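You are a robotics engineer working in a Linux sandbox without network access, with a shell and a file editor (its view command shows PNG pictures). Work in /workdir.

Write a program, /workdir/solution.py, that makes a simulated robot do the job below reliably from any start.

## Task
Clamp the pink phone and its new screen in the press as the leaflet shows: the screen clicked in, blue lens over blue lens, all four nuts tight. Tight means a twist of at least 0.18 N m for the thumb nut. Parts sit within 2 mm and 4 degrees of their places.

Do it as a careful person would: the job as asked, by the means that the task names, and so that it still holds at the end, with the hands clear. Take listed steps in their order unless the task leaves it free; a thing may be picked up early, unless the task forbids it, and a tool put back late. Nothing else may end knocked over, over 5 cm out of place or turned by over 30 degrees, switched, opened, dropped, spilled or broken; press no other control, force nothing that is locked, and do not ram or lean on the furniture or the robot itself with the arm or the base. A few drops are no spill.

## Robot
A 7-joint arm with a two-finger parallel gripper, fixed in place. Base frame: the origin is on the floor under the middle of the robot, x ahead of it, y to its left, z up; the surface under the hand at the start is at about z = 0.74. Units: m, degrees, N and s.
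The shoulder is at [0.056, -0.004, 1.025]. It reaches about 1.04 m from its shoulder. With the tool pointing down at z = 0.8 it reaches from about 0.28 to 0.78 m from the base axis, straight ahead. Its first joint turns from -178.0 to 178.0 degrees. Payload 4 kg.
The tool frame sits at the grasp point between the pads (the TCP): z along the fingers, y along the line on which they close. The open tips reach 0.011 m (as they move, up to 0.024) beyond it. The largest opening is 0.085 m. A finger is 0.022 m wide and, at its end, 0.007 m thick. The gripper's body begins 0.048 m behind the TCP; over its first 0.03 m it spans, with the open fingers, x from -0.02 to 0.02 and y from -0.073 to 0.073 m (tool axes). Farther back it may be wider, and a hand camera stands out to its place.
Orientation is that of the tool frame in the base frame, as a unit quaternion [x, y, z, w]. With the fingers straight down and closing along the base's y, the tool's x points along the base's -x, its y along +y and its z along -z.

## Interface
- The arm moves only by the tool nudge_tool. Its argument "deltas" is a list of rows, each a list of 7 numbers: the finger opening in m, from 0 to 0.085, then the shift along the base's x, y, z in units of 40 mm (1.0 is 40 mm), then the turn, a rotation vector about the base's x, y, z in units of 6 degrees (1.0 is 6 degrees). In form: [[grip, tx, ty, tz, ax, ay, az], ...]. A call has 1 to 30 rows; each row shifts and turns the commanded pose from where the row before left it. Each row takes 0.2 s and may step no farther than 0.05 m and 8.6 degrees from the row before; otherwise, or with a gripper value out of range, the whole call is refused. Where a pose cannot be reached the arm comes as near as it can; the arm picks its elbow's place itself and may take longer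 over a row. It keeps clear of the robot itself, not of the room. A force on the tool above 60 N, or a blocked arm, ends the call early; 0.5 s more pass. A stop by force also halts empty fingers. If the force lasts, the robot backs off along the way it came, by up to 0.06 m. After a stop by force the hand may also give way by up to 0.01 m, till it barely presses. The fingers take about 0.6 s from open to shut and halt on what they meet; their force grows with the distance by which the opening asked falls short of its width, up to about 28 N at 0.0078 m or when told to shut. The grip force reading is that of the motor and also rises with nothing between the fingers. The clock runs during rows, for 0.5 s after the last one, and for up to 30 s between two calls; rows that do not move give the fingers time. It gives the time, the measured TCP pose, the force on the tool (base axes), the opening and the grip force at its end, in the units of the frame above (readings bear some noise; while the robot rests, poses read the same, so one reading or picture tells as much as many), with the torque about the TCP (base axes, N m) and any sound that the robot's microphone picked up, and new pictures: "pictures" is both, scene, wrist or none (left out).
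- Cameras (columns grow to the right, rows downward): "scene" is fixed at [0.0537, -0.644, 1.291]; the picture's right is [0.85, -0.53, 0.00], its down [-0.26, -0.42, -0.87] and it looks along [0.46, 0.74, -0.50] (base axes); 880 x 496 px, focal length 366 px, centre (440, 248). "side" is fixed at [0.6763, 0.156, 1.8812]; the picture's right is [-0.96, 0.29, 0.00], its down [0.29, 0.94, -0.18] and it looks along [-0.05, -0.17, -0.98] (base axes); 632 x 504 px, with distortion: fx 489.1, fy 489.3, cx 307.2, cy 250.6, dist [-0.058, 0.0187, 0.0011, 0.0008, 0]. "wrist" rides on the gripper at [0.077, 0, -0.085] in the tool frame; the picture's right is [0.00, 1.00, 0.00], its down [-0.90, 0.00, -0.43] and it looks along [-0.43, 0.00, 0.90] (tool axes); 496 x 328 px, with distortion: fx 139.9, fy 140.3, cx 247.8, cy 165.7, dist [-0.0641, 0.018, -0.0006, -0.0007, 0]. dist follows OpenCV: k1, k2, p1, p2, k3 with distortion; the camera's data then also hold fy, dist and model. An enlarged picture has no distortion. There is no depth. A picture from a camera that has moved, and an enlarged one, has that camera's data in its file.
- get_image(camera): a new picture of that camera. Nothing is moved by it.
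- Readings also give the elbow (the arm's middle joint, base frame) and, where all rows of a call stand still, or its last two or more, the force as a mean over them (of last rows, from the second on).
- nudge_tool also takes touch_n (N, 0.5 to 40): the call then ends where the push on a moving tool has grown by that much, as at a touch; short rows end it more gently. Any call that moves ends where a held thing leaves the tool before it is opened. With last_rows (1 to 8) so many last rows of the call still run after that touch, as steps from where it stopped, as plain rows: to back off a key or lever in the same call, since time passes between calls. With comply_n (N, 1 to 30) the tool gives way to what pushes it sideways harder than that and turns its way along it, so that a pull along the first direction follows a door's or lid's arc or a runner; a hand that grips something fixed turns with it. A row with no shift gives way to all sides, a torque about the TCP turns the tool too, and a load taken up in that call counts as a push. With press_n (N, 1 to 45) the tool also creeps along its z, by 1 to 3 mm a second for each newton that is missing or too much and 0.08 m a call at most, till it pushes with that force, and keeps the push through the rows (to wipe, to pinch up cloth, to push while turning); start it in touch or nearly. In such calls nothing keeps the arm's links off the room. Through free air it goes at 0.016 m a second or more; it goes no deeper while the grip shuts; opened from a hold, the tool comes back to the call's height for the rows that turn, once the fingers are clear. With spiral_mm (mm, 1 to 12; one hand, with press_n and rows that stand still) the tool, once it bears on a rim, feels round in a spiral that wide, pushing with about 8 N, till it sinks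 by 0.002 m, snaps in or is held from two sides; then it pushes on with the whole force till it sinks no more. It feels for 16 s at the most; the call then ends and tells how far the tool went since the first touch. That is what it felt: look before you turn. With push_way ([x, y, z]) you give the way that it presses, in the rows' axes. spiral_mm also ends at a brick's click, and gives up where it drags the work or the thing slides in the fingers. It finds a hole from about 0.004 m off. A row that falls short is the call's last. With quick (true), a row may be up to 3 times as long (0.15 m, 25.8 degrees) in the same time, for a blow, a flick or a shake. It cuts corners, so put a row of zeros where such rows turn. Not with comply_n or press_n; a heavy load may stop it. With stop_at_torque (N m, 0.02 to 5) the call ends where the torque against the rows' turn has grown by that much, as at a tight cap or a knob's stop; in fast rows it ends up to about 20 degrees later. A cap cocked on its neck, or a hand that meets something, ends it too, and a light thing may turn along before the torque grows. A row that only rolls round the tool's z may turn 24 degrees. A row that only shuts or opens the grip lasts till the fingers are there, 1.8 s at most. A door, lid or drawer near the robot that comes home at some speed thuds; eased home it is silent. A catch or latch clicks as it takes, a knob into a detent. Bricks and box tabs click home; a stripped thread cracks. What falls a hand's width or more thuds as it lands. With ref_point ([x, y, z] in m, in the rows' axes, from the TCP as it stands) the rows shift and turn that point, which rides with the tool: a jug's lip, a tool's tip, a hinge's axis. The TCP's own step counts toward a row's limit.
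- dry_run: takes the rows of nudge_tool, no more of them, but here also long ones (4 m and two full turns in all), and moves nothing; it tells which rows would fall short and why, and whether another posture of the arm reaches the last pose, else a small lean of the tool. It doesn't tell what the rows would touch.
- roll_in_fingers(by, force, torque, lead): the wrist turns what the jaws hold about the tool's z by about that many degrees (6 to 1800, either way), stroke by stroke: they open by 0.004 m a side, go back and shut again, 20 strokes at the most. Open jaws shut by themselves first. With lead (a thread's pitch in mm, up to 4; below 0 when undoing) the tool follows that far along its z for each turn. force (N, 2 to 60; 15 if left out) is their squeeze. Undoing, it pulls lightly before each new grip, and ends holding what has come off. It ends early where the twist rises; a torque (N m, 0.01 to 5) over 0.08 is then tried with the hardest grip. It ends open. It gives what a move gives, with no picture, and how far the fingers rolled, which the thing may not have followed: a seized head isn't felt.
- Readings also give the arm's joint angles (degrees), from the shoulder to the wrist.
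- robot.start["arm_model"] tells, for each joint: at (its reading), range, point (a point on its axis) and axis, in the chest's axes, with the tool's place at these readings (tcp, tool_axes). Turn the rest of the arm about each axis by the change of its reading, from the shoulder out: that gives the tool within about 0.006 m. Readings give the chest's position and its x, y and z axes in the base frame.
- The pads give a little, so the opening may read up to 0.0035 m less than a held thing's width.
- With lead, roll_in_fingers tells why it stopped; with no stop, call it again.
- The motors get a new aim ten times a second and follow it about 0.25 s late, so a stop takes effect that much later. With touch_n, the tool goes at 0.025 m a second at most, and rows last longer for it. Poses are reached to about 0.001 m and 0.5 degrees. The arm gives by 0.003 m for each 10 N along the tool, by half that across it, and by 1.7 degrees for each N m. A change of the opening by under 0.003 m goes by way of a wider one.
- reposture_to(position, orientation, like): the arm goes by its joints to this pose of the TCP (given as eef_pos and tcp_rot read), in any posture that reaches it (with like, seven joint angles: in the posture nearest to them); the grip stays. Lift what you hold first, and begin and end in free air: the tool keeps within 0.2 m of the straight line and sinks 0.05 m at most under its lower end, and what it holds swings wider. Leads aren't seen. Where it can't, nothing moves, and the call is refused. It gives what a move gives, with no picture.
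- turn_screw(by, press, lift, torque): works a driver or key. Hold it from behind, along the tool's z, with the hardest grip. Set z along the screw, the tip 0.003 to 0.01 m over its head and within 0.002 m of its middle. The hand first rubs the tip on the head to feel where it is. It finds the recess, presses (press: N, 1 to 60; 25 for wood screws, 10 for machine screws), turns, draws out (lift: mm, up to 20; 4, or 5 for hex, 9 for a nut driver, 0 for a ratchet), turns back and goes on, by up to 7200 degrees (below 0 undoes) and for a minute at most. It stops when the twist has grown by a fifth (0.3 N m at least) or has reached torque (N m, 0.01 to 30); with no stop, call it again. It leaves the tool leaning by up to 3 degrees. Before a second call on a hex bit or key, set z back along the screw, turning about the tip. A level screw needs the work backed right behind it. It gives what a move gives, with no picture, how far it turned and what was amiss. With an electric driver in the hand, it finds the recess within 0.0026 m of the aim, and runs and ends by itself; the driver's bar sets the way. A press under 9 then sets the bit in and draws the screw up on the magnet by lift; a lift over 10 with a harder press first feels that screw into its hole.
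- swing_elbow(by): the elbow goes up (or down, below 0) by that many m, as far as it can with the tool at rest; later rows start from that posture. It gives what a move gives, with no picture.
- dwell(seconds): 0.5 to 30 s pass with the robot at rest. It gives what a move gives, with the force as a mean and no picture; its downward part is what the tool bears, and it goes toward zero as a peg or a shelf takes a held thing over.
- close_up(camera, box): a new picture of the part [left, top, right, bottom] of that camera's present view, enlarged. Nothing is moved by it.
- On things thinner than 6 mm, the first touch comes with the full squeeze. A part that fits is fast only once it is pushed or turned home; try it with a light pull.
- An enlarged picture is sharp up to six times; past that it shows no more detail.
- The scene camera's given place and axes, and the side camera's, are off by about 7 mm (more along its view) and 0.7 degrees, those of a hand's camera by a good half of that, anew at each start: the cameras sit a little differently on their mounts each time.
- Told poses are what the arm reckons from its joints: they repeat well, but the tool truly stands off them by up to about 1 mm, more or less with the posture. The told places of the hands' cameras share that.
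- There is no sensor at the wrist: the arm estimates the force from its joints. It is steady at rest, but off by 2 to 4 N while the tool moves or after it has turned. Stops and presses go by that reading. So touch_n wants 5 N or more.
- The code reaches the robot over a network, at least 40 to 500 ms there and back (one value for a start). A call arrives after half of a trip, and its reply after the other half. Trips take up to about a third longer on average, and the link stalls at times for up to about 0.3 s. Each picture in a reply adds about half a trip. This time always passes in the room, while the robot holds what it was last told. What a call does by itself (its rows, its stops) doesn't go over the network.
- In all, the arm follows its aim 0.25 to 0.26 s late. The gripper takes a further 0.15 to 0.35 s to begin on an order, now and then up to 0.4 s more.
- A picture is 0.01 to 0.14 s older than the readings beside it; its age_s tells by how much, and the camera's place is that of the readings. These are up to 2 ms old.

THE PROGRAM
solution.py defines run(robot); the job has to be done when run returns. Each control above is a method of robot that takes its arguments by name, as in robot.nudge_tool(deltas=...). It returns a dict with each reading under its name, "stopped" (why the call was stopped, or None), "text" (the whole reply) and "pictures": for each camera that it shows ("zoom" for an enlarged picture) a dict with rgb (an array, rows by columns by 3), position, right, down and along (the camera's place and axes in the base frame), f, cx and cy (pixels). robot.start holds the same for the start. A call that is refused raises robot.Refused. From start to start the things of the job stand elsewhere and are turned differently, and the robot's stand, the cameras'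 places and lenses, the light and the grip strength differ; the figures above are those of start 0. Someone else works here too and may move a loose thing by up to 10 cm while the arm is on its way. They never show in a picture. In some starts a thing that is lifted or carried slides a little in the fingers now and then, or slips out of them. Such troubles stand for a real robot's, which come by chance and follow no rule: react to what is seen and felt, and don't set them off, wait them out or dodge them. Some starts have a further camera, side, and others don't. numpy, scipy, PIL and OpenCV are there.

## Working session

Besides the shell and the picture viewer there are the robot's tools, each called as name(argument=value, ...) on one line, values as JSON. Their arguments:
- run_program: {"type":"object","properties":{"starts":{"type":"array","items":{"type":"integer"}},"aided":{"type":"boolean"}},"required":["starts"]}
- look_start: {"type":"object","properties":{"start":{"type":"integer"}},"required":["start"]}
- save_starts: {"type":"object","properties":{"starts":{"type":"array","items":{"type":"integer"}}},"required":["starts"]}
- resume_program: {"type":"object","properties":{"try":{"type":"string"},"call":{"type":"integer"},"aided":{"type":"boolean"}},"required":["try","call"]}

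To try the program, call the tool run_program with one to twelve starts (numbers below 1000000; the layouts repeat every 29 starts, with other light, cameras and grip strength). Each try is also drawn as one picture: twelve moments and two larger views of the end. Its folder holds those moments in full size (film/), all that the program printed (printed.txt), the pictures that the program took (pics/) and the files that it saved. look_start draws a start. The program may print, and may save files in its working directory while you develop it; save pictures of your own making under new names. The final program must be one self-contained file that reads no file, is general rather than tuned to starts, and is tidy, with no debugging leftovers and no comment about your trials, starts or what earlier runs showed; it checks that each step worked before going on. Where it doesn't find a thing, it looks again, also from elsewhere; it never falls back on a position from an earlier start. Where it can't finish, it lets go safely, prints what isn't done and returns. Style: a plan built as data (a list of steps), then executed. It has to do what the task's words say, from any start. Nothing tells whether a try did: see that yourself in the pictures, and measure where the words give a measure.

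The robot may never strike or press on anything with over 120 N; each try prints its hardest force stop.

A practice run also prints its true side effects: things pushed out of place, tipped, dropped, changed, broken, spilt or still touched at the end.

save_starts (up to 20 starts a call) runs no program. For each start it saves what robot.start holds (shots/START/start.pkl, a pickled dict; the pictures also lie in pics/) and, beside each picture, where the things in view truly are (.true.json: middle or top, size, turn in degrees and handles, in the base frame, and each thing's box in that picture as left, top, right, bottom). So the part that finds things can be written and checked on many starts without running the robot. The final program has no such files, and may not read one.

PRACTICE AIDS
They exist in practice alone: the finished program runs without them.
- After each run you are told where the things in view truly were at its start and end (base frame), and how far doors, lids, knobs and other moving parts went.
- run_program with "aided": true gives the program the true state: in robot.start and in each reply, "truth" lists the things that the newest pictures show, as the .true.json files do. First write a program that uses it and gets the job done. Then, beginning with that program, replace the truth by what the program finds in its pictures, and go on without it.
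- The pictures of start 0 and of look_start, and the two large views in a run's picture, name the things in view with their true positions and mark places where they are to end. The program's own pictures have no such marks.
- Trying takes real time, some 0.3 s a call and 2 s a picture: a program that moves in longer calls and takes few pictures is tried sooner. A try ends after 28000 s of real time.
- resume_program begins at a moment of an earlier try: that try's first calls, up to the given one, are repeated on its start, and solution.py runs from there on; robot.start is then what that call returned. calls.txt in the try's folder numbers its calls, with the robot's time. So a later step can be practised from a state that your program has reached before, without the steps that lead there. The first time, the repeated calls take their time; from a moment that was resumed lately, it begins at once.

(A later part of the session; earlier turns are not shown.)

```bash
cd /workdir; cat dev/src/30_cam.py dev/src/40_kinds.py
```

```text
# ---------------------------------------------------------------- the hand camera

def camera_pose(picture):
    axes = np.array([picture["right"], picture["down"], picture["along"]]).T
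    return pose(picture["position"], Rotation.from_matrix(axes).as_matrix())


class Camera:
    """The hand camera; `error` is how it truly sits against its told place."""

    def __init__(self, robot, arm):
        self.robot, self.arm = robot, arm
        self.lens = robot.start["pictures"]["wrist"]
        self.mount = inverse(arm.pose) @ camera_pose(self.lens)
        self.error = np.eye(4)

    def shoot(self, box):
        height, width = self.lens["rgb"].shape[:2]
        box = np.clip(np.round(box), 0, (width, height, width, height))
        picture = self.robot.close_up(camera="wrist", box=[int(edge) for edge in box])["pictures"]["zoom"]
        return View(picture, self, self.arm.opening)

    def look_at(self, points, margin=0.01):
        """An enlarged picture that holds the points."""
        local = carry(inverse(self.arm.pose @ self.mount @ self.error), points)
        depth = np.maximum(local[:, 2:], 0.03)
        pixels = local[:, :2] / depth * self.lens["f"] + (self.lens["cx"], self.lens["cy"])
        border = margin / depth * self.lens["f"]
        size = np.array(self.lens["rgb"].shape[1::-1])
        low, high = np.clip((pixels - border).min(0), 0, size), np.clip((pixels + border).max(0), 0, size)
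        half = size / 2 * max(((high - low) / size).max(), 1 / 6)
        middle = np.clip((low + high) / 2, half, size - half)
        return self.shoot((*(middle - half), *(middle + half)))

    def look_wide(self):
        """Most of the view beyond the finger tips."""
        height, width = self.lens["rgb"].shape[:2]
        return self.shoot((0.17 * width, 0, 0.83 * width, 0.62 * height))

    def tool_for(self, position, rotation):
        """The pose of the tool, so turned, that puts the camera at this position."""
        return pose(position - rotation @ self.mount[:3, 3], rotation)


class View:
    """One picture with the place it was taken from."""

    def __init__(self, picture, camera, opening):
        self.rgb = np.ascontiguousarray(picture["rgb"][..., :3], np.float32)
        self.told, self.camera, self.opening = camera_pose(picture), camera, opening
        self.tool = self.told @ inverse(camera.mount)
        self.focal, self.centre = picture["f"], np.array([picture["cx"], picture["cy"]]) - 0.5

    @property
    def eye(self):
        return (self.told @ self.camera.error)[:3, 3]

    def project(self, points):
        local = carry(inverse(self.told @ self.camera.error), points)
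        return local[..., :2] / np.maximum(local[..., 2:], 1e-3) * self.focal + self.centre

    def sample(self, pixels):
        """Colours at a two-dimensional array of pixels; NaN outside the picture."""
        pixels = np.clip(pixels, -10, 5000).astype(np.float32)
        return cv2.remap(self.rgb, pixels, None, cv2.INTER_LINEAR, borderValue=(np.nan,) * 3)

    def hidden_by(self, frame, boxes, points):
        """Which points lie behind or in any of the boxes, which are given in that frame."""
        eye, points = carry(inverse(frame), self.eye), carry(inverse(frame), points)
        hidden = np.zeros(points.shape[:-1], bool)
        for low, high in boxes:
            first, second = (low - eye) / (points - eye + 1e-12), (high - eye) / (points - eye + 1e-12)
            enter, leave = np.minimum(first, second).max(-1), np.maximum(first, second).min(-1)
            hidden |= (enter < leave) & (enter < 1) & (leave > 0)
        return hidden

    def behind_hand(self, points):
        return self.hidden_by(self.tool, hand_boxes(self.opening)[:7], points)


# ---------------------------------------------------------------- what the things look like

def hues(rgb):
    """How much redder and how much bluer than green, as logarithms, and the brightness."""
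    logs = np.log(rgb + 6.0)
    return logs[..., 0] - logs[..., 1], logs[..., 2] - logs[..., 1], rgb.mean(-1)


def purple(red, blue, _):
    return ramp(red, -0.05, 0.12) * ramp(blue, 0.18, 0.35)


def pink(red, blue, _):
    return ramp(red, 0.08, 0.25) * ramp(blue, -0.2, -0.05) * ramp(red - blue, -0.1, 0.05)


def orange(red, blue, _):
    return ramp(red, 0.1, 0.25) * ramp(-blue, 0.2, 0.45)


def brass(red, blue, light):
    glare = 0.8 * ramp(light, 225, 245)
    return np.maximum(ramp(-blue, 0.1, 0.35) * ramp(red, -0.2, -0.05) * ramp(-red, -0.5, -0.38), glare)


def azure(red, blue, light):
    return ramp(blue - red, 0.64, 0.84) * ramp(light, 25, 45)


def grey(red, blue, light):
    return ramp(-np.hypot(red, blue), -0.4, -0.22) * ramp(light, 35, 60)


def white(red, blue, light):
    return grey(red, blue, light) * ramp(light, 50, 110)


def black(red, blue, light):
    return ramp(-light, -85, -45) * ramp(red - blue, -0.7, -0.4)


def charcoal(red, blue, light):
    return ramp(-light, -110, -75) * ramp(-np.hypot(red, blue), -0.38, -0.25)


def rectangle(length, width, corner=0.0, at=(0.0, 0.0)):
    """Anticlockwise, with the corners cut off."""
    x, y = length / 2, width / 2
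    half = [(x, corner - y), (x, y - corner), (x - corner, y), (corner - x, y)]
    return np.array(half + [(-u, -v) for u, v in half]) + at


def circle(radius, at=(0.0, 0.0), sides=16):
    angles = (np.arange(sides) + 0.5) * 2 * np.pi / sides
    return radius * np.c_[np.cos(angles), np.sin(angles)] + at


def edge_points(polygon, spacing, skip_corners):
    """Points on a polygon's sides, with the direction of each side."""
    points, ways = [], []
    for start, end in zip(polygon, np.roll(polygon, -1, 0)):
        length = np.linalg.norm(end - start)
        if length < 1e-6 or (skip_corners and np.abs(end - start).min() > 1e-6):
            continue
        count = max(1, round(length / spacing))
        points += [start + (end - start) * (index + 0.5) / count for index in range(count)]
        ways += [(end - start) / length] * count
    return np.pad(points, ((0, 0), (0, 1))), np.pad(ways, ((0, 0), (0, 1)))


def points_inside(polygon, spacing):
    low, high = polygon.min(0), polygon.max(0)
    grid = np.mgrid[low[0] + spacing / 2:high[0]:spacing, low[1] + spacing / 2:high[1]:spacing].reshape(2, -1).T
    contour = (polygon * 1000).astype(np.float32)
    keep = [cv2.pointPolygonTest(contour, tuple(point * 1000), False) > 0 for point in grid]
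    return np.pad(grid[keep], ((0, 0), (0, 1)))


@dataclass(eq=False)
class Kind:
    """A flat-topped thing. Its frame lies in its top face, with x along its length."""
    name: str
    outline: np.ndarray
    thickness: float
    colour: object                  # of the top face along its edges
    period: float = 180.0           # the turn after which its outline repeats
    cutouts: tuple = ()             # holes and dark fields in the top face
    marks: tuple = ()               # (polygon, depth) of what shows in a recess
    patch: tuple = None             # (polygon, colour) by which it is told, if not the whole face
    lens: bool = False              # whether it has a blue lens at its +x end
    grips: tuple = ()               # (heading of the hand on it, width between the fingers)
    hang: float = 0.0               # how far it is to hang below the finger tips
    slope: float = 0.0              # of a face that leans back
    blocks: tuple = ()              # (lowest, highest) corners of the areas that make it up, if not one
    rests: float = 0.0              # how high above the table it is laid out

    def __post_init__(self):
        self.radius = np.linalg.norm(self.outline, axis=1).max()
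        spacing = self.radius / 28
        rim, ways = edge_points(self.outline, spacing, skip_corners=self.period >= 180)
        pieces = [(rim, ways, "top")]
        if self.thickness:
            pieces.append((rim[::2] - UP * self.thickness, ways[::2], "foot"))
        pieces += [(*edge_points(cutout[::-1], spacing * 1.5, False), "cutout") for cutout in self.cutouts]
        for polygon, depth in self.marks:
            points, ways = edge_points(polygon, spacing, True)
            pieces.append((points - UP * depth, ways, "mark"))
        lean = turn((self.slope, 0, 0)).T
        self.points = np.vstack([points for points, _, _ in pieces]) @ lean
        self.ways = np.vstack([ways for _, ways, _ in pieces]) @ lean
        self.walls = np.cross(self.ways, UP @ lean)
        self.role = np.concatenate([[role] * len(points) for points, _, role in pieces])
        self.patch = self.patch or (self.outline, self.colour)
        self.patch_points = points_inside(self.patch[0], self.radius / 10) @ lean
        self.solid = np.vstack([self.points, points_inside(self.outline, 0.01) @ lean])
        self.boxes = np.array([((*low, -self.thickness), (*high, 0.0))
                               for low, high in self.blocks or [(self.outline.min(0), self.outline.max(0))]])


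SLAB = rectangle(0.136, 0.059, 0.009)
ACROSS = (0.0, 180.0)
SPACER = 0.011
PIN_X, PIN_Y, PIN_HEIGHT = 0.0786, 0.022, 0.014
STUD_X, STUD_Y, STUD_HEIGHT = 0.036, 0.047, 0.052
THREAD_PITCH = 0.001

PRESS = Kind("press", rectangle(0.226, 0.124, 0.007), 0.014, grey)
LEAFLET = Kind("leaflet", rectangle(0.42, 0.322, 0.005, at=(0.0, 0.161)), 0.0, white, 360.0, slope=55.0)
STOP = Kind("end stop",
            np.array([(-0.0381, -0.01), (0.0381, -0.01), (0.0381, 0.024), (0.0315, 0.024), (0.0301, 0.022),
                      (0.0301, 0.01), (-0.0301, 0.01), (-0.0301, 0.022), (-0.0315, 0.024), (-0.0381, 0.024)]),
            0.024, purple, 360.0, cutouts=(circle(0.0033, (-PIN_Y, 0)), circle(0.0033, (PIN_Y, 0))),
            grips=((0.0, 0.020), (180.0, 0.020), (90.0, 0.0762), (-90.0, 0.0762)), hang=0.006,
            blocks=(((-0.0381, -0.01), (0.0381, 0.01)), ((-0.0381, 0.01), (-0.0301, 0.024)),
                    ((0.0301, 0.01), (0.0381, 0.024))))
BED = Kind("silicone bed", SLAB, 0.006, azure, grips=tuple((way, 0.059) for way in ACROSS), hang=0.001, rests=SPACER)
PHONE = Kind("phone", SLAB, 0.008, pink, lens=True, patch=(rectangle(0.044, 0.046, at=(0.033, 0)), charcoal),
             marks=((rectangle(0.1324, 0.0557, 0.009), 0.001), (rectangle(0.062, 0.046, at=(-0.022, 0)), 0.001)),
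             grips=BED.grips, hang=0.0015, rests=SPACER)
DISPLAY = rectangle(0.1084, 0.0510)
SCREEN = Kind("screen", rectangle(0.1334, 0.0563, 0.008), 0.0025, white, cutouts=(DISPLAY,), lens=True,
              patch=(DISPLAY, black), grips=tuple((way, 0.056) for way in ACROSS), hang=-0.0017, rests=SPACER)
PAD = Kind("pressing pad", SLAB, 0.007, orange, grips=BED.grips, hang=0.0015, rests=SPACER)
PLATE = Kind("pressure plate", SLAB, 0.008, grey, grips=BED.grips, hang=0.0015, rests=SPACER)
BAR = Kind("cross bar", rectangle(0.1136, 0.0177, 0.003), 0.010, black,
           cutouts=(circle(0.0035, (-STUD_Y, 0)), circle(0.0035, (STUD_Y, 0))),
           grips=tuple((way, 0.018) for way in ACROSS), hang=0.002, rests=SPACER)
NUT = Kind("thumb nut", circle(0.013, sides=12), 0.014, brass, 30.0, cutouts=(circle(0.0033),),
           grips=tuple((way, 0.0251) for way in range(0, 360, 30)), hang=0.003)
```

```bash
cd /workdir; cat dev/src/50_fit.py dev/src/60_bench.py
```

```text
# ---------------------------------------------------------------- finding and measuring things

AREA = (0.1, 1.05, -0.7, 0.85)      # x and y limits of what is searched


@dataclass(eq=False)
class Sighting:
    kind: Kind
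    pose: np.ndarray
    fit: float = 0.0        # the share of its edges that the picture has, along or across it, whichever is less
    looks: float = 0.0      # how well its colours agree
    outline: float = 0.0    # the share of all its edges that the picture has

    @property
    def quality(self):
        return self.fit * self.looks

    def stray(self, target):
        """How far, seen from above, any point of it lies from where it would be at the target."""
        angle = wrap(yaw_of(self.pose) - yaw_of(target), 360.0 if self.kind.lens else self.kind.period)
        sweep = 0.0 if self.kind is NUT else self.kind.radius * abs(np.radians(angle))
        return apart(self.pose, target) + sweep


def nudged(frame, change):
    """The frame after a shift and a turn along its own axes."""
    return frame @ pose(change[:3], turn(change[3:]))


class Edges:
    """Where a picture has edges across the edges that a thing would show at a given pose."""
    STEP = 0.5

    def __init__(self, view, kind, frame, spans, screen=None):
        eye = carry(inverse(frame), view.eye)
        facing = ((eye - kind.points) * kind.walls).sum(1) > 0
        world = carry(frame, kind.points)
        pixels = view.project(world)
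        along = view.project(carry(frame, kind.points + 1e-4 * kind.ways)) - pixels
        along /= np.linalg.norm(along, axis=1, keepdims=True) + 1e-12
        outward = np.c_[-along[:, 1], along[:, 0]]
        drop = np.where(kind.role == "foot", 1.0, -1.0)[:, None] * UP * kind.thickness
        wall = np.abs(((view.project(carry(frame, kind.points + drop)) - pixels) * outward).sum(1))
        keep = np.where(kind.role == "foot", facing, (kind.role != "top") | ~facing | (wall > 3))
        keep &= ~view.behind_hand(world) & (pixels > 3).all(1) & (pixels < np.array(view.rgb.shape[1::-1]) - 4).all(1)
        if screen:
            keep &= ~screen(view, world)
        self.view, self.points, self.ways = view, kind.points[keep], kind.ways[keep]
        self.telling = np.where(kind.role == "top", ~facing | (kind.thickness == 0), kind.role != "foot")[keep]
        self.tinted = self.telling & (kind.role[keep] != "mark")
        self.pixels, self.outward, along = pixels[keep], outward[keep], along[keep]
        sizes = np.array([1e-4] * 3 + [0.05] * 3)
        self.slopes = np.stack([((view.project(carry(nudged(frame, change), self.points)) - self.pixels)
                                 * self.outward).sum(1) for change in np.diag(sizes)], 1) / sizes
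        if keep.any():
            self.reach = min(np.abs(self.slopes * spans).sum(1).max() + 4, 90)
            self.scan(kind, along)

    def scan(self, kind, along):
        self.offsets = np.arange(-np.ceil(self.reach) - 3, np.ceil(self.reach) + 3.1, self.STEP)
        line = self.pixels[:, None] + self.offsets[:, None] * self.outward[:, None]
        colours = np.mean([self.view.sample(line + side * along[:, None]) for side in (-1.2, 0, 1.2)], 0)
        change = gaussian_filter1d(colours, 1.3, axis=1, order=1) / self.STEP
        light = gaussian_filter1d(colours.mean(2), 4, axis=1)
        self.contrast = np.nan_to_num(np.linalg.norm(change, axis=2))
        relative = np.nan_to_num(self.contrast / (light + 40))
        peaks = (self.contrast == maximum_filter1d(self.contrast, 5, axis=1)) & (relative > 0.012)
        self.strength = peaks * relative / (relative + 0.04)
        tint = np.nan_to_num(kind.colour(*hues(colours)))
        inner, outer = np.roll(tint, 3, 1), np.roll(tint, -3, 1)
        middle = len(self.offsets) // 2
        self.within, self.without = tint[:, middle - 6:middle + 1].max(1), tint[:, middle + 3:middle + 10].min(1)
        self.merit = self.strength * (0.4 + 0.3 * inner + 0.3 * np.clip(inner - outer, 0, 1))

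    def votes(self, changes, slack):
        """For each change of the pose, the merit of the edges that come within the slack (pixels)."""
        near = self.merit.copy()
        for shift in 2 ** np.arange(int(np.log2(slack / self.STEP)) + 1):
            padded = np.pad(near, ((0, 0), (shift, shift)))
            near = np.maximum(near, np.maximum(padded[:, 2 * shift:], padded[:, :-2 * shift])
                              - 0.6 * shift * self.STEP / slack)
        index = np.rint((changes @ self.slopes.T - self.offsets[0]) / self.STEP).astype(int)
        return near[np.arange(len(near)), np.clip(index, 0, near.shape[1] - 1)].sum(1)

    def nearest(self, slack):
        """Offset (pixels) and strength of the best edge near each point."""
        close = np.clip(1 - (self.offsets / slack) ** 2, 0, 1)
        rows, best = np.arange(len(self.merit)), np.clip((self.merit * close).argmax(1), 1, len(close) - 2)
        before, peak, after = (self.contrast[rows, best + side] for side in (-1, 0, 1))
        fine = np.clip(0.5 * (before - after) / np.minimum(before - 2 * peak + after, -1e-6), -1, 1)
        return self.offsets[best] + fine * self.STEP, self.strength[rows, best] * (close[best] > 0)


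def edges_in(views, kind, frame, spans=np.zeros(6), screen=None):
    found = [Edges(view, kind, frame, spans, screen) for view in views]
    return [edges for edges in found if len(edges.points)]


def best_change(found, spans):
    """The change of pose within the spans that gathers most edges, by narrowing down random trials."""
    random = np.random.default_rng(0)
    pixels = max(edges.reach for edges in found)
    kept, count = np.zeros((1, 6)), 2000 if spans[3:5].max() < 2 else 6000
    for width in (1.0, 0.3, 0.15, 0.08, 0.04, 0.02):
        trials = kept[random.integers(len(kept), size=count)] + random.uniform(-1, 1, (count, 6)) * spans * width
        trials = np.vstack([kept, np.clip(trials, -spans, spans)])
        votes = sum(edges.votes(trials, max(1.5, pixels * min(width, 0.5) / 3)) for edges in found)
        kept = trials[np.argsort(-votes)[:max(20, int(300 * width))]]
    return kept[0]


def measure(views, kind, guess, spans, leeway, screen=None):
    """Fit a thing to its edges.

    The spans tell how far to search, and the leeway how far the result may stray from the guess on
    the evidence of a few edges; both are shifts along and turns about the thing's own axes.
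    `screen(view, points)` tells which points other things hide.
    """
    frame, spans, leeway = guess, np.array(spans, float), np.array(leeway, float)
    for share in (1.0, 0.25):
        found = edges_in(views, kind, frame, spans * share, screen)
        if not found:
            return Sighting(kind, guess)
        frame = nudged(frame, best_change(found, spans * share))
    for slack in (3.5, 2.5, 2.0):
        found = edges_in(views, kind, frame, screen=screen)
        if not found:
            return Sighting(kind, guess)
        offsets, strength = (np.concatenate(values) for values in zip(*(edges.nearest(slack) for edges in found)))
        slopes = np.vstack([edges.slopes for edges in found])
        weight = strength * np.concatenate([np.where(edges.telling, 1.0, 0.3) for edges in found])
        strayed = inverse(guess) @ frame
        strayed, change = np.r_[strayed[:3, 3], turn_of(strayed)], np.zeros(6)
        for scale in (slack / 2, slack / 4, slack / 6):
            robust = weight / (1 + ((slopes @ change - offsets) / scale) ** 2)
            change = np.linalg.solve(slopes.T * robust @ slopes + np.diag(leeway ** -2),
                                     slopes.T * robust @ offsets - strayed / leeway ** 2)
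        frame = nudged(frame, change)
    met = ramp(strength, 0.15, 0.45) * ramp(-np.abs(slopes @ change - offsets), -1.6, -0.8)
    telling = np.concatenate([edges.telling for edges in found])
    ways = np.abs(np.vstack([edges.ways for edges in found]))
    sides = [ways[:, 0] * telling, np.hypot(ways[:, 1], ways[:, 2]) * telling]
    fit = min((met * side).sum() / max(side.sum(), 10) for side in sides)
    frame = lens_ahead(views, kind, frame, screen)
    outline = (met * telling).sum() / max(telling.sum(), 10)
    return Sighting(kind, frame, fit, looks_of(views, kind, frame, found, screen), outline)


def colours_at(views, points, screen):
    """The colours of the points in each view, NaN where they are not seen."""
    colours = np.array([view.sample(view.project(points)[None])[0] for view in views])
    for row, view in zip(colours, views):
        row[view.behind_hand(points) | (screen(view, points) if screen else False)] = np.nan
    return colours


def mean_seen(values):
    values = values[np.isfinite(values)]
    return float(values.mean()) if values.size else 0.0


def lens_ahead(views, kind, frame, screen):
    """The frame, turned end for end if the lens and the speaker show at the other end, which should be blank."""
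    if not kind.lens:
        return frame
    row = np.mgrid[0.0605:1:1, -0.02:0.02:27j, 0:1].reshape(3, -1).T
    ends = [frame, frame @ level(yaw=180)]
    logs = [np.log(colours_at(views, carry(end, row), screen) + 20) for end in ends]
    busy = [mean_seen(np.abs(values[:, 3:] - values[:, :-3])) for values in logs]
    return ends[int(busy[0] > 0 and busy[1] > busy[0] + 0.04)]


def looks_of(views, kind, frame, found, screen):
    """How well the colours on a thing's face and on both sides of its edges agree with its kind."""
    colours = colours_at(views, carry(frame, kind.patch_points), screen)
    looks = ramp(mean_seen(kind.patch[1](*hues(colours))), 0.3, 0.8)
    looks *= ramp(mean_seen(np.concatenate([edges.within[edges.tinted] for edges in found])), 0.15, 0.6)
    if kind.colour not in (grey, white):
        looks *= ramp(-mean_seen(np.concatenate([edges.without[edges.tinted] for edges in found])), -0.9, -0.5)
    return float(looks)


def plainness(views, part, screen):
    """From 0 for a face with a pattern on it to 1 for a blank one."""
    points = part.kind.patch_points[part.kind.patch_points[:, :2].max(1) < 0.02]
    here, beside = (np.log(colours_at(views, carry(part.pose, points + (step, step, 0)), screen).mean(2) + 10)
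                    for step in (0.0, 0.005))
    return ramp(-mean_seen(ramp(np.abs(here - beside), 0.15, 0.3)), -0.15, -0.05)


def top_view(view, height, area, cell):
    """The picture redrawn on a level plane: rows run along x and columns along y; NaN where unseen."""
    grid = np.mgrid[area[0]:area[1]:cell, area[2]:area[3]:cell].transpose(1, 2, 0)
    points = np.dstack([grid, np.full(grid.shape[:2], height)])
    colours = view.sample(view.project(points))
    seen = np.isfinite(colours[..., 0])
    colours[seen] = np.where(view.behind_hand(points[seen])[:, None], np.nan, colours[seen])
    return colours, points


def likely_poses(view, kind, height, count):
    """Poses at that height where the outline and the colour of a kind match the picture best, with their scores."""
    cell, span = max(0.0022, kind.radius / 20), 1.45 * (view.eye[2] - height)
    x, y = view.eye[:2]
    area = max(AREA[0], x - span), min(AREA[1], x + span), max(AREA[2], y - span), min(AREA[3], y + span)
    colours, points = top_view(view, height, area, cell)
    seen = np.isfinite(colours[..., 0])
    colours = np.nan_to_num(colours)
    tint = (kind.patch[1](*hues(colours)) * seen).astype(np.float32)
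    size = int(kind.radius / cell) + 2
    if tint.sum() < 10:
        return []
    if kind.lens:
        tint -= 0.1 * seen
    smooth = cv2.GaussianBlur(colours, (0, 0), 0.6)
    down, right = np.gradient(smooth, axis=(0, 1))
    energy = (down ** 2 + right ** 2).sum(2) + (0.05 * (smooth.mean(2) + 40)) ** 2
    grain = np.dstack([(down ** 2 - right ** 2).sum(2), 2 * (down * right).sum(2)]) / energy[..., None]
    grain *= cv2.erode(seen.astype(np.uint8), np.ones((5, 5)))[..., None]
    left, top, width, rows = cv2.boundingRect((tint > 0.3).astype(np.uint8))
    window = np.s_[max(top - size, 0):top + rows + size, max(left - size, 0):left + width + size]
    layers = np.dstack([cv2.GaussianBlur(grain, (0, 0), 0.8), tint])[window].astype(np.float32)
    layers, points = np.pad(layers, ((size, size), (size, size), (0, 0))), points[window]
    yaws = np.arange(0, 360 if kind.lens else kind.period, max(4.0, np.degrees(2.2 * cell / kind.radius)))
    scores = np.array([cv2.matchTemplate(layers, template(kind, yaw, cell, size), cv2.TM_CCORR) for yaw in yaws])
    best, matches = scores.max(0), []
    while len(matches) < count and best.max() > 0.4:
        row, column = np.unravel_index(best.argmax(), best.shape)
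        matches.append((best.max(), level(*points[row, column], yaws[scores[:, row, column].argmax()])))
        cv2.circle(best, (int(column), int(row)), int(0.02 / cell), 0.0, -1)
    return matches


def template(kind, yaw, cell, size):
    rotation = turn(UP * yaw)[:2, :2]
    result = np.zeros((2 * size + 1, 2 * size + 1, 3), np.float32)
    top = kind.role == "top"
    rows, columns = np.rint(kind.points[top, :2] @ rotation.T / cell + size).astype(int).T
    walls = kind.walls[top, :2] @ rotation.T
    np.add.at(result, (rows, columns, 0), (walls[:, 0] ** 2 - walls[:, 1] ** 2) / top.sum())
    np.add.at(result, (rows, columns, 1), 2 * walls[:, 0] * walls[:, 1] / top.sum())
    mask = np.zeros(result.shape[:2], np.uint8)
    corners = (kind.patch[0] @ rotation.T / cell + size)[:, ::-1]
    cv2.fillPoly(mask, [np.rint(corners * 16).astype(np.int32)], 1, shift=4)
    result[..., 2] = 0.5 * mask / mask.sum()
    return result


def find(views, kind, heights, count, doubt, lean, screen=None):
    """Sightings of a kind with its top within `doubt` of one of the heights and leaning by `lean` at most."""
    matches = [(*match, view.eye) for view in views for match in likely_poses(view, kind, np.mean(heights), count + 2)]
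    guesses = []
    for _, guess, eye in sorted(matches, key=lambda match: -match[0]):
        if all(Sighting(kind, guess).stray(other) > 0.012 for other, _ in guesses):
            guesses.append((guess, guess[:3, 3] - eye))
    spans = (0.007 + doubt, 0.007 + doubt, doubt, lean, lean, min(15.0, np.degrees(0.007 / kind.radius)))
    leeway = (0.02, 0.02, doubt / 2, 0.05 + lean, 0.05 + lean, 20.0)
    return [measure(views, kind, shifted(guess, ray * (height - guess[2, 3]) / ray[2]), spans, leeway, screen)
            for guess, ray in guesses[:2 * count + 3] for height in heights]


def calibrate(camera, views, press):
    """Find how the camera sits on its mount, and the press, from pictures of the press."""
    def apply(values):
        camera.error = nudged(np.eye(4), values[:6])
        return press @ level(*values[6:])

    def misses(values):
        frame = apply(values)
        rows = [((edges.view.project(carry(frame, edges.points)) - edges.pixels) * edges.outward).sum(1) - offsets
                for edges, offsets, _ in matches]
        weights = [weight for _, _, weight in matches]
        return np.r_[np.concatenate(rows) * np.concatenate(weights), values / leeway]

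    leeway = np.array([0.01] * 3 + [1.0] * 3 + [0.02, 0.02, 1e-5, 5.0])
    matches = []
    for view in views:
        seen = measure([view], PRESS, press, (0.015, 0.015, 0.012, 1.0, 1.0, 3.0), (0.02, 0.02, 0.02, 2.0, 2.0, 5.0))
        if seen.fit > 0.6:
            edges = Edges(view, PRESS, seen.pose, np.zeros(6))
            offsets, strength = edges.nearest(2.0)
            matches.append((edges, offsets, strength * edges.telling))
    if len(matches) < len(views) - 1:
        raise Trouble("the press is not clearly seen")
    result = least_squares(misses, np.zeros(10), x_scale=[1e-3] * 3 + [0.1] * 3 + [1e-3] * 3 + [0.1],
                           loss="soft_l1", f_scale=0.5)
    if np.median(np.abs(result.fun)) > 0.8:
        raise Trouble("the pictures of the press do not agree")
    return apply(result.x)



# ---------------------------------------------------------------- what is known of the table

TABLE_HEIGHT = 0.74
CORNERS = np.array([(1, 1), (-1, -1), (1, -1), (-1, 1)])
POSTS = np.array([((x - 0.003, y - 0.003, 0.0), (x + 0.003, y + 0.003, height))
                  for place, height in (((STUD_X, STUD_Y), STUD_HEIGHT), ((PIN_X, PIN_Y), PIN_HEIGHT))
                  for x, y in CORNERS * place])
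POST_POINTS = np.vstack([np.mgrid[low[0]:high[0]:2j, low[1]:high[1]:2j, 0:high[2]:7j].reshape(3, -1).T
                         for low, high in POSTS])
KIT = {STOP: 2, BED: 1, PHONE: 1, SCREEN: 1, PAD: 1, PLATE: 1, BAR: 2, NUT: 4}


def distance_to(boxes, points):
    """The least distance between any of the points and any of the boxes."""
    outside = np.maximum(np.maximum(boxes[:, :1] - points, points - boxes[:, 1:]), 0.0)
    return np.sqrt((outside ** 2).sum(2).min(initial=1.0))


def overlap(first, second):
    """Whether two things take up the same room."""
    points = carry(inverse(first.pose) @ second.pose, second.kind.solid)
    inside = np.zeros(len(points), bool)
    for low, high in first.kind.boxes:
        inside |= ((points > low + (0.002, 0.002, -0.008)) & (points < high + (-0.002, -0.002, 0.003))).all(1)
    return inside.mean() > 0.15


class Bench:
    """The press, the leaflet and the parts, as last seen."""

    def __init__(self):
        self.press = self.leaflet = self.bare = self.cells = self.border = None
        self.loose, self.seated, self.lost, self.spacers = [], [], [], []

    @property
    def table(self):
        return self.press[2, 3] - PRESS.thickness

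    def cover(self, but=None):
        """A function that tells which points are hidden by the things other than one."""
        things = [(self.press, POSTS)] + [(part.pose, part.kind.boxes + ((0, 0, 0), (0, 0, -0.0005)))
                                          for part in self.loose + self.seated if part is not but]
        if self.leaflet is not None:
            things.append((self.leaflet @ pose(rotation=turn((LEAFLET.slope, 0, 0))),
                           LEAFLET.boxes + ((-0.004, -0.004, -0.004), (0.004, 0.004, 0.004))))

        def hidden(view, points):
            return np.any([view.hidden_by(frame, boxes, points) for frame, boxes in things], 0)
        return hidden

    def clearance(self, tools, boxes, but=None):
        """The least distance of boxes that ride with the tool from the things, and from the table."""
        points = np.vstack([carry(self.press, POST_POINTS), carry(self.press, PRESS.solid),
                            carry(self.leaflet, LEAFLET.solid)]
                           + [carry(part.pose, part.kind.solid) for part in self.loose + self.seated if part is not but])
        least = 1.0
        for tool in tools:
            local = carry(inverse(tool), points)
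            least = min(least, distance_to(boxes, local[(np.abs(local[:, :2]) < 0.16).all(1)]))
            lowest = np.minimum(boxes[:, 0] * tool[2, :3], boxes[:, 1] * tool[2, :3]).sum(1) + tool[2, 3]
            least = min(least, lowest[4:].min() - self.table - SPACER)
        return least

    def map_table(self, views):
        """Note where the table is bare, going by its colour around the press."""
        around = carry(self.press, edge_points(rectangle(0.26, 0.16), 0.005, False)[0] - UP * PRESS.thickness)
        own = np.nanmedian(np.array(hues(colours_at(views, around, None))[:2]).reshape(2, -1), 1)
        maps = [top_view(view, self.table, AREA, 0.005) for view in views]
        red, blue, _ = hues(np.array([colours for colours, _ in maps]))
        bare = (np.hypot(red - own[0], blue - own[1]) < 0.17).any(0).astype(np.uint8)
        _, labels, stats, _ = cv2.connectedComponentsWithStats(cv2.morphologyEx(bare, cv2.MORPH_OPEN, np.ones((3, 3))))
        self.bare, self.cells = labels == 1 + stats[1:, cv2.CC_STAT_AREA].argmax(), maps[0][1]
        self.border = cv2.convexHull(self.cells[self.bare][:, :2].astype(np.float32))

    def on_table(self, frame):
        return cv2.pointPolygonTest(self.border, (frame[0, 3], frame[1, 3]), True) > 0.005

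    def on_press(self, part):
        return distance_to(PRESS.boxes, carry(inverse(self.press), carry(part.pose, part.kind.solid)) * (1, 1, 0)) == 0

    def as_laid_out(self, part):
        return abs(part.pose[2, 3] - part.kind.thickness - part.kind.rests - self.table) < 0.003

    def remeasure(self, views, part, guess, shift, lift, lean):
        spin = min(15.0, np.degrees(min(shift, 0.008) / part.kind.radius))
        return measure(views, part.kind, guess, (shift, shift, lift, lean, lean, spin),
                       (0.02, 0.02, lift / 2, lean, lean, 20.0), self.cover(part))

    def free_spots(self, part, shoulder):
        """Poses for a part in easy reach, the nearest first: the thin screen on a spacer, or on the bare table."""
        kind = part.kind
        if kind is SCREEN:
            yield from (spacer @ level(z=kind.thickness, yaw=yaw) for spacer in self.spacers for yaw in (0, 180)
                        if all(other is part or apart(other.pose, spacer) > 0.06 for other in self.loose))
        room = cv2.distanceTransform(self.bare.astype(np.uint8), cv2.DIST_L2, 5) * 0.005
        spots = self.cells[::3, ::3][room[::3, ::3] > kind.radius + 0.015]
        spots = spots[np.abs(np.linalg.norm(spots[:, :2] - shoulder[:2], axis=1) - 0.52) < 0.13]
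        for other in self.loose:
            if other is not part:
                away = np.linalg.norm(spots[:, :2] - other.pose[:2, 3], axis=1)
                spots = spots[away > kind.radius + other.kind.radius + 0.015]
        for spot in spots[np.argsort(np.linalg.norm(spots - part.pose[:3, 3], axis=1))]:
            for swing in (0, -30, 30, -60, 60):
                yield level(*spot[:2], self.table + kind.thickness, yaw_of(part.pose) + swing)

    def find_leaflet(self, views):
        face = np.mgrid[-0.2:0.2:9j, 0.01:0.31:7j, 0:1].reshape(3, -1).T
        ring = edge_points(rectangle(0.45, 0.352, at=(0.0, 0.161)), 0.04, False)[0]
        weights = np.r_[np.full(len(face), 1 / len(face)), np.full(len(ring), -1 / len(ring))]
        places = np.mgrid[0.4:0.95:0.015, -0.4:0.6:0.02, self.table:1:1].reshape(3, -1).T
        best = []
        for yaw in range(-120, -59, 6):
            shape = carry(level(yaw=yaw), np.vstack([face, ring]) @ turn((LEAFLET.slope, 0, 0)).T)
            tints = np.array([white(*hues(view.sample(view.project(places[:, None] + shape)))) for view in views])
            scores = np.nansum(tints, 0) / np.maximum(np.isfinite(tints).sum(0), 1) @ weights
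            best.append((scores.max(), *places[scores.argmax()], yaw))
        seen = measure(views, LEAFLET, level(*max(best)[1:]), (0.025, 0.02, 0.002, 2.0, 0.0, 6.0),
                       (0.05, 0.05, 0.002, 2.0, 0.2, 10.0))
        if seen.fit < 0.3:
            raise Trouble("the leaflet is not clearly seen")
        self.leaflet = seen.pose

    def missing(self):
        return {kind: count - sum(part.kind is kind for part in self.seated + self.loose) for kind, count in KIT.items()}

    def admit(self, sightings, least):
        """Add to the loose parts the best sightings that are of a missing kind and have room where they are."""
        for seen in sorted(sightings, key=lambda seen: -seen.quality - 0.1 * self.as_laid_out(seen)):
            others = [Sighting(PRESS, self.press)] + self.seated + self.loose
            if (self.missing()[seen.kind] and seen.quality > least and self.on_table(seen.pose)
                    and not any(overlap(other, seen) or (other.kind is seen.kind and apart(other.pose, seen.pose) < 0.02)
                                for other in others)):
                self.loose.append(seen)

    def search(self, views, kind, supports, doubt, lean):
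        """Sightings of a kind that rests that high above the table."""
        sightings = find(views, kind, np.add(supports, self.table + kind.thickness), KIT[kind], doubt, lean, self.cover())
        for seen in sightings if kind is PLATE else ():     # it is as grey as the boards and their spacers
            seen.looks *= plainness(views, seen, self.cover())
            seen.looks *= 0.4 if any(apart(spacer, seen.pose) < 0.05 for spacer in self.spacers) else 1.0
        return sightings

    def take_stock(self, views):
        """Find the parts that are not yet in the press: as last seen, lying flat, or wherever they may have fallen."""
        known, self.loose = self.loose + self.lost, []
        self.admit([self.remeasure(views, part, part.pose, 0.006, 0.002, 0.3) for part in known], 0.6)
        for layers, doubt, lean, least in (([(0.0, SPACER)], 0.002, 0.0, 0.45),
                                           ([(0.005, 0.015, 0.025), (0.035, 0.045, 0.055)], 0.006, 10.0, 0.3)):
            self.admit([seen for kind, count in self.missing().items() if count for supports in layers
                        for seen in self.search(views, kind, supports, doubt, lean)], least)
        self.lost = [part for part in known if self.missing()[part.kind]]
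        self.spacers = self.spacers or [level(*part.pose[:2, 3], self.table + SPACER, yaw_of(part.pose))
                                        for part in self.loose if part.kind.radius > 0.06 and self.as_laid_out(part)]
```

```bash
cd /workdir; cat dev/src/65_grip.py dev/src/70_work.py
```

```text
# ---------------------------------------------------------------- ways to hold a part

@dataclass
class Grip:
    """A pinch across a part. The hand may lean about the line on which the fingers close, come in
    twisted, so that the part turns as they close, and take the part off its middle."""
    kind: Kind
    heading: float
    width: float
    lean: float = 0.0
    twist: float = 0.0
    along: float = 0.0

    @property
    def opening(self):
        return min(WIDEST, self.width + 0.014 + 0.05 * np.tan(np.radians(abs(self.twist))))

    @property
    def hold(self):
        """The tool in the part's frame once the fingers are shut."""
        rotation = turn(UP * self.heading) @ FINGERS_DOWN[:3, :3] @ turn((0, self.lean, 0))
        tip = np.array([self.along, 0.0, self.kind.hang - self.kind.thickness])
        return pose(tip - rotation[:, 2] * tip_reach(self.width), rotation)

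    def tool(self, frame, table):
        """Where the tool takes a part that lies at this pose, its finger tips clear of the table."""
        tool = frame @ level(yaw=self.twist) @ self.hold
        lowest = carry(tool, [(side * 0.011, 0, tip_reach(self.width)) for side in (-1, 1)])[:, 2].min()
        return shifted(tool, UP * max(0.0, table + min(0.004, frame[2, 3] - table - 0.002) - lowest))


def upright_grips(kind):
    return [Grip(kind, heading, width) for heading, width in kind.grips]


def all_grips(kind):
    """The plainest first."""
    shifts = (0.0, -0.012, 0.012, -0.024, 0.024) if kind.period == 180 else (0.0,)
    grips = [Grip(kind, heading, width, lean, twist, along) for heading, width in kind.grips
             for lean in range(-54, 55, 3) for along in shifts
             for twist in ((0, -10, 10, -20, 20) if width < 0.025 else (0,))]
    return sorted(grips, key=lambda grip: abs(grip.lean) + 0.8 * abs(grip.twist) + 1500 * abs(grip.along))


# ---------------------------------------------------------------- looking, moving and handling

def expect(stopped):
    if stopped:
        raise Trouble(f"the arm stopped short ({stopped})")


class Handler:
    """Finds parts, picks them up and sets them down."""

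    def __init__(self, robot):
        self.arm = Arm(robot)
        self.camera = Camera(robot, self.arm)
        self.bench = Bench()
        self.held = self.in_hand = self.width = None
        self.blocked = []       # poses of the tool that did not work out
        self.viewpoints = cycle(((0, 0.40, 0.57), (10, 0.34, 0.50), (-8, 0.36, 0.64), (4, 0.44, 0.45)))

    def travel(self, target):
        """Up, over the things and down to the target."""
        arm, bench = self.arm, self.bench
        boxes = hand_boxes(max(arm.grip, arm.opening))
        if self.held:
            points = carry(self.in_hand, self.held.kind.points)
            boxes = np.vstack([[(points.min(0), points.max(0))], boxes])
        for rise, pull in sorted(product((0.08, 0.115, 0.16, 0.22, 0.3), (0.0, 0.05, 0.1, 0.16)), key=sum):
            ups = [shifted(end, UP * max(0.0, bench.table + rise - end[2, 3])) for end in (arm.aim, target)]
            pulled = [shifted(up, -pull * turn(UP * arm.bearing(up[:3, 3]))[:, 0]) for up in ups]
            path = arm.sweep_path([ups[0], *pulled, ups[1]] if pull else ups)
            if bench.clearance(path, boxes, self.held) > 0.012:
                break
        else:
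            raise Trouble("there is no free way for the hand")
        expect(arm.line(ups[0]) or arm.follow(path) or arm.line(target) or arm.rest(1))
        arm.trim()

    def room(self, tool, opening, but=None):
        """The hand's clearance as it comes down to this pose; negative if it cannot get there."""
        if not self.arm.can_reach(tool) or any(np.abs(tool - other).max() < 0.006 for other in self.blocked):
            return -1.0
        return self.bench.clearance([shifted(tool, UP * rise) for rise in (0.0, 0.02, 0.04, 0.07)],
                                    hand_boxes(opening), but)

    def feel_top(self, frame, within=0.005):
        """How far above this pose the shut finger tips, which hover over it, meet a surface."""
        arm = self.arm
        tool = level(*frame[:2, 3], frame[2, 3] + tip_reach(0.0), yaw_of(arm.aim)) @ FINGERS_DOWN
        arm.set_grip(0.0)
        expect(arm.line(shifted(tool, UP * (within + 0.004)), 0.005, touch_n=10))
        touched = arm.lower(tool[2, 3] - within - 0.004)
        height = arm.pose[2, 3] - tool[2, 3]
        arm.lift(0.03)
        if not touched:
            raise Trouble("there is nothing to be felt where it should be")
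        return height

    # -- looking

    def lookouts(self):
        """Poses from which the camera overlooks the table, other ones at each call."""
        swing, height, distance = next(self.viewpoints)
        tools = []
        for bearing in range(swing - 42, swing + 40, 20):
            facing = turn(UP * bearing)
            position = np.r_[self.arm.shoulder[:2], TABLE_HEIGHT + height] + distance * facing[:, 0]
            rotation = facing @ turn((0, -10, 0)) @ turn(UP * 90) @ FINGERS_DOWN[:3, :3]
            tools.append(self.camera.tool_for(position, rotation))
        return tools

    def survey(self, tools):
        views = []
        for tool in tools:
            self.arm.sweep(tool)
            self.arm.rest(1)
            views.append(self.camera.look_wide())
        return views

    def look_round(self):
        tools = self.lookouts()
        self.arm.grip = WIDEST
        self.travel(tools[0])
        views = self.survey(tools)
        self.bench.map_table(views)
        self.bench.take_stock(views)

    def inspect(self, part, shift, lift, lean):
        """Measure a part that lies within these bounds of where it is thought to be."""
        view = self.camera.look_at(carry(part.pose, part.kind.points), 0.006 + shift)
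        return self.bench.remeasure([view], part, part.pose, shift, lift, lean)

    def locate(self, part):
        """Measure a loose part closely; if it lies higher, lower or askew, with a second picture."""
        arm, bench = self.arm, self.bench
        around = carry(part.pose, part.kind.points)
        views = [self.camera.look_at(around, 0.02)]
        seen = bench.remeasure(views, part, part.pose, 0.015, 0.002, 0.3)
        if seen.quality < 0.75 or not bench.as_laid_out(seen):
            expect(arm.line(shifted(arm.aim, turn(UP * arm.bearing(arm.aim[:3, 3])) @ (-0.035, 0.0, 0.035))) or arm.rest(1))
            views.append(self.camera.look_at(around, 0.025))
            seen = max((bench.remeasure(views, part, shifted(part.pose, UP * rise), 0.015, lift, lean)
                        for rise, (lift, lean) in product((0.0, -SPACER, SPACER), ((0.003, 0.3), (0.008, 12.0)))),
                       key=lambda sighting: sighting.quality - 0.01 * min(tilt_of(sighting.pose), 5))
        if seen.quality < 0.4:
            raise Trouble(f"the {part.kind.name} is not where it was seen")
        return seen.pose

    def look_in_hand(self):
        """Measure the held part, which may have slid, and the press in one picture; returns the press."""
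        arm, bench, part = self.arm, self.bench, self.held
        part.pose = arm.pose @ self.in_hand
        view = self.camera.look_at(np.vstack([carry(part.pose, part.kind.points),
                                              carry(bench.press, PRESS.points)]), 0.005)
        across = np.abs(self.in_hand[1, :2]) if part.kind is not NUT else np.zeros(2)
        firm, slid = (measure([view], part.kind, part.pose, spans, spans / 2, bench.cover(part))
                      for spans in (np.r_[0.003 - 0.002 * across, 0.0005, 0.3, 0.3, 1.0],
                                    np.r_[0.012 - 0.011 * across, 0.007, 0.5 + 12 * across, 1.0]))
        seen = slid if slid.outline > firm.outline + 0.1 else firm
        if seen.outline * seen.looks < 0.35 or seen.pose[:3, 0] @ part.pose[:3, 0] < 0:
            raise Trouble(f"the {part.kind.name} does not lie in the fingers as expected")
        part.pose, self.in_hand = seen.pose, inverse(view.tool) @ seen.pose
        tips = carry(inverse(self.in_hand), UP * tip_reach(self.width))
        if tilt_of(self.in_hand) > 6 or np.linalg.norm(tips[:2]) > 0.014 or tips[2] < -part.kind.thickness - 0.004:
            raise Trouble(f"the {part.kind.name} has slid too far in the fingers")
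        press = measure([view], PRESS, bench.press, (0.002, 0.002, 0.001, 0, 0, 0.5),
                        (0.001, 0.001, 0.0003, 0.05, 0.05, 0.3), bench.cover())
        return press.pose if press.fit > 0.4 else bench.press

    # -- picking up

    def pick(self, part, grip):
        """Take the part up; False if a close look shows that the grip has to be chosen anew."""
        arm, bench, kind = self.arm, self.bench, part.kind
        arm.grip = grip.opening
        planned = grip.tool(part.pose, bench.table)
        self.travel(shifted(planned, UP * (kind.thickness + 0.025)))
        before, part.pose = part.pose, self.locate(part)
        flip = 180.0 * (part.pose[:3, 0] @ before[:3, 0] < 0)
        tool = grip.tool(part.pose @ level(yaw=flip), bench.table)
        shift, rotation = gap(planned, tool)
        if np.linalg.norm(shift) > 0.008 or np.linalg.norm(rotation[:2]) > 4:
            return False
        self.blocked.append(planned)
        expect(arm.line(shifted(tool, UP * (kind.thickness + 0.02))))
        if arm.lower(tool[2, 3], 0.004, 10) or arm.settle(tool, 0.0, 0.0008):
            raise Trouble(f"the fingers met something on their way to the {kind.name}")
        self.in_hand = inverse(arm.pose) @ part.pose @ level(yaw=grip.twist)
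        arm.set_grip(grip.width - 0.009)
        self.held, self.width = part, grip.width
        self.check_hold()
        self.blocked.pop()
        expect(arm.lift(0.03))
        self.check_hold()
        return True

    def holds(self):
        return self.held is not None and -0.005 < self.arm.opening - self.width < 0.002

    def check_hold(self):
        if not self.holds():
            raise Trouble(f"the {self.held.kind.name} is not in the fingers")

    def upright_way(self, part, frame, goals):
        """The best upright grip on a part at this pose, with the goal that it can be brought to."""
        arm, ways = self.arm, []
        for grip in upright_grips(part.kind):
            tool = grip.tool(frame, self.bench.table)
            room = self.room(tool, grip.opening, part)
            for goal in goals:
                if room > 0.003 and arm.can_reach(goal @ grip.hold):
                    roll = abs(arm.split(tool)[1]) + abs(arm.split(goal @ grip.hold)[1])
                    ways.append((roll / 100 - min(room, 0.01) * 300 + grip.width * 20, len(ways), grip, goal))
        return min(ways)[2:] if ways else None

    def any_grip(self, part):
        for least, grip in product((0.003, 0.0005), all_grips(part.kind)):
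            if self.room(grip.tool(part.pose, self.bench.table), grip.opening, part) > least:
                return grip
        self.blocked = []
        raise Trouble(f"the {part.kind.name} cannot be reached")

    def fetch(self, kind, goals):
        """Take a part of this kind with the hand upright, by way of a handier spot if need be."""
        bench = self.bench
        parts = [part for part in bench.loose if part.kind is kind]
        if not parts:
            raise Trouble(f"no {kind.name} is to be seen")
        part = min(parts, key=lambda part: (not bench.on_press(part), not self.upright_way(part, part.pose, goals),
                                            np.linalg.norm(part.pose[:3, 3] - self.arm.shoulder)))
        for _ in range(6):
            grip, goal = self.upright_way(part, part.pose, goals) or (self.any_grip(part), None)
            if self.pick(part, grip):
                if goal is not None:
                    return goal
                self.put_aside(lambda spot: self.upright_way(part, spot, goals))
        raise Trouble(f"the {kind.name} cannot be taken upright")

    # -- setting down

    def let_go(self):
        arm = self.arm
        if self.held:
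            self.held.pose, self.held = arm.pose @ self.in_hand, None
        arm.set_grip(arm.opening + 0.011)
        arm.lift(0.035)
        arm.aim = arm.pose

    def put_aside(self, suits=lambda spot: True):
        arm, part = self.arm, self.held
        for spot in self.bench.free_spots(part, arm.shoulder):
            tool = spot @ inverse(self.in_hand)
            if self.room(tool, self.width + 0.01, part) > 0.003 and suits(spot):
                break
        else:
            raise Trouble(f"there is no room to put the {part.kind.name} down")
        self.travel(shifted(tool, UP * 0.025))
        self.check_hold()
        if not arm.lower(tool[2, 3] - 0.005, 0.002) or arm.pose[2, 3] - tool[2, 3] > 0.008:
            self.blocked.append(tool)
            raise Trouble(f"the spot for the {part.kind.name} is not as it was seen")
        self.let_go()
        part.pose = spot

    def free_hand(self):
        """Set down whatever is in the fingers, aside or else where it is, and rise."""
        arm = self.arm
        arm.rest(1)
        for _ in range(3):
            if self.holds():
                try:
                    self.put_aside()
                except Trouble:
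                    arm.lift(0.02)
        if arm.opening > arm.grip + 0.003:
            arm.lower(self.bench.table, 0.003)
        self.let_go()
```

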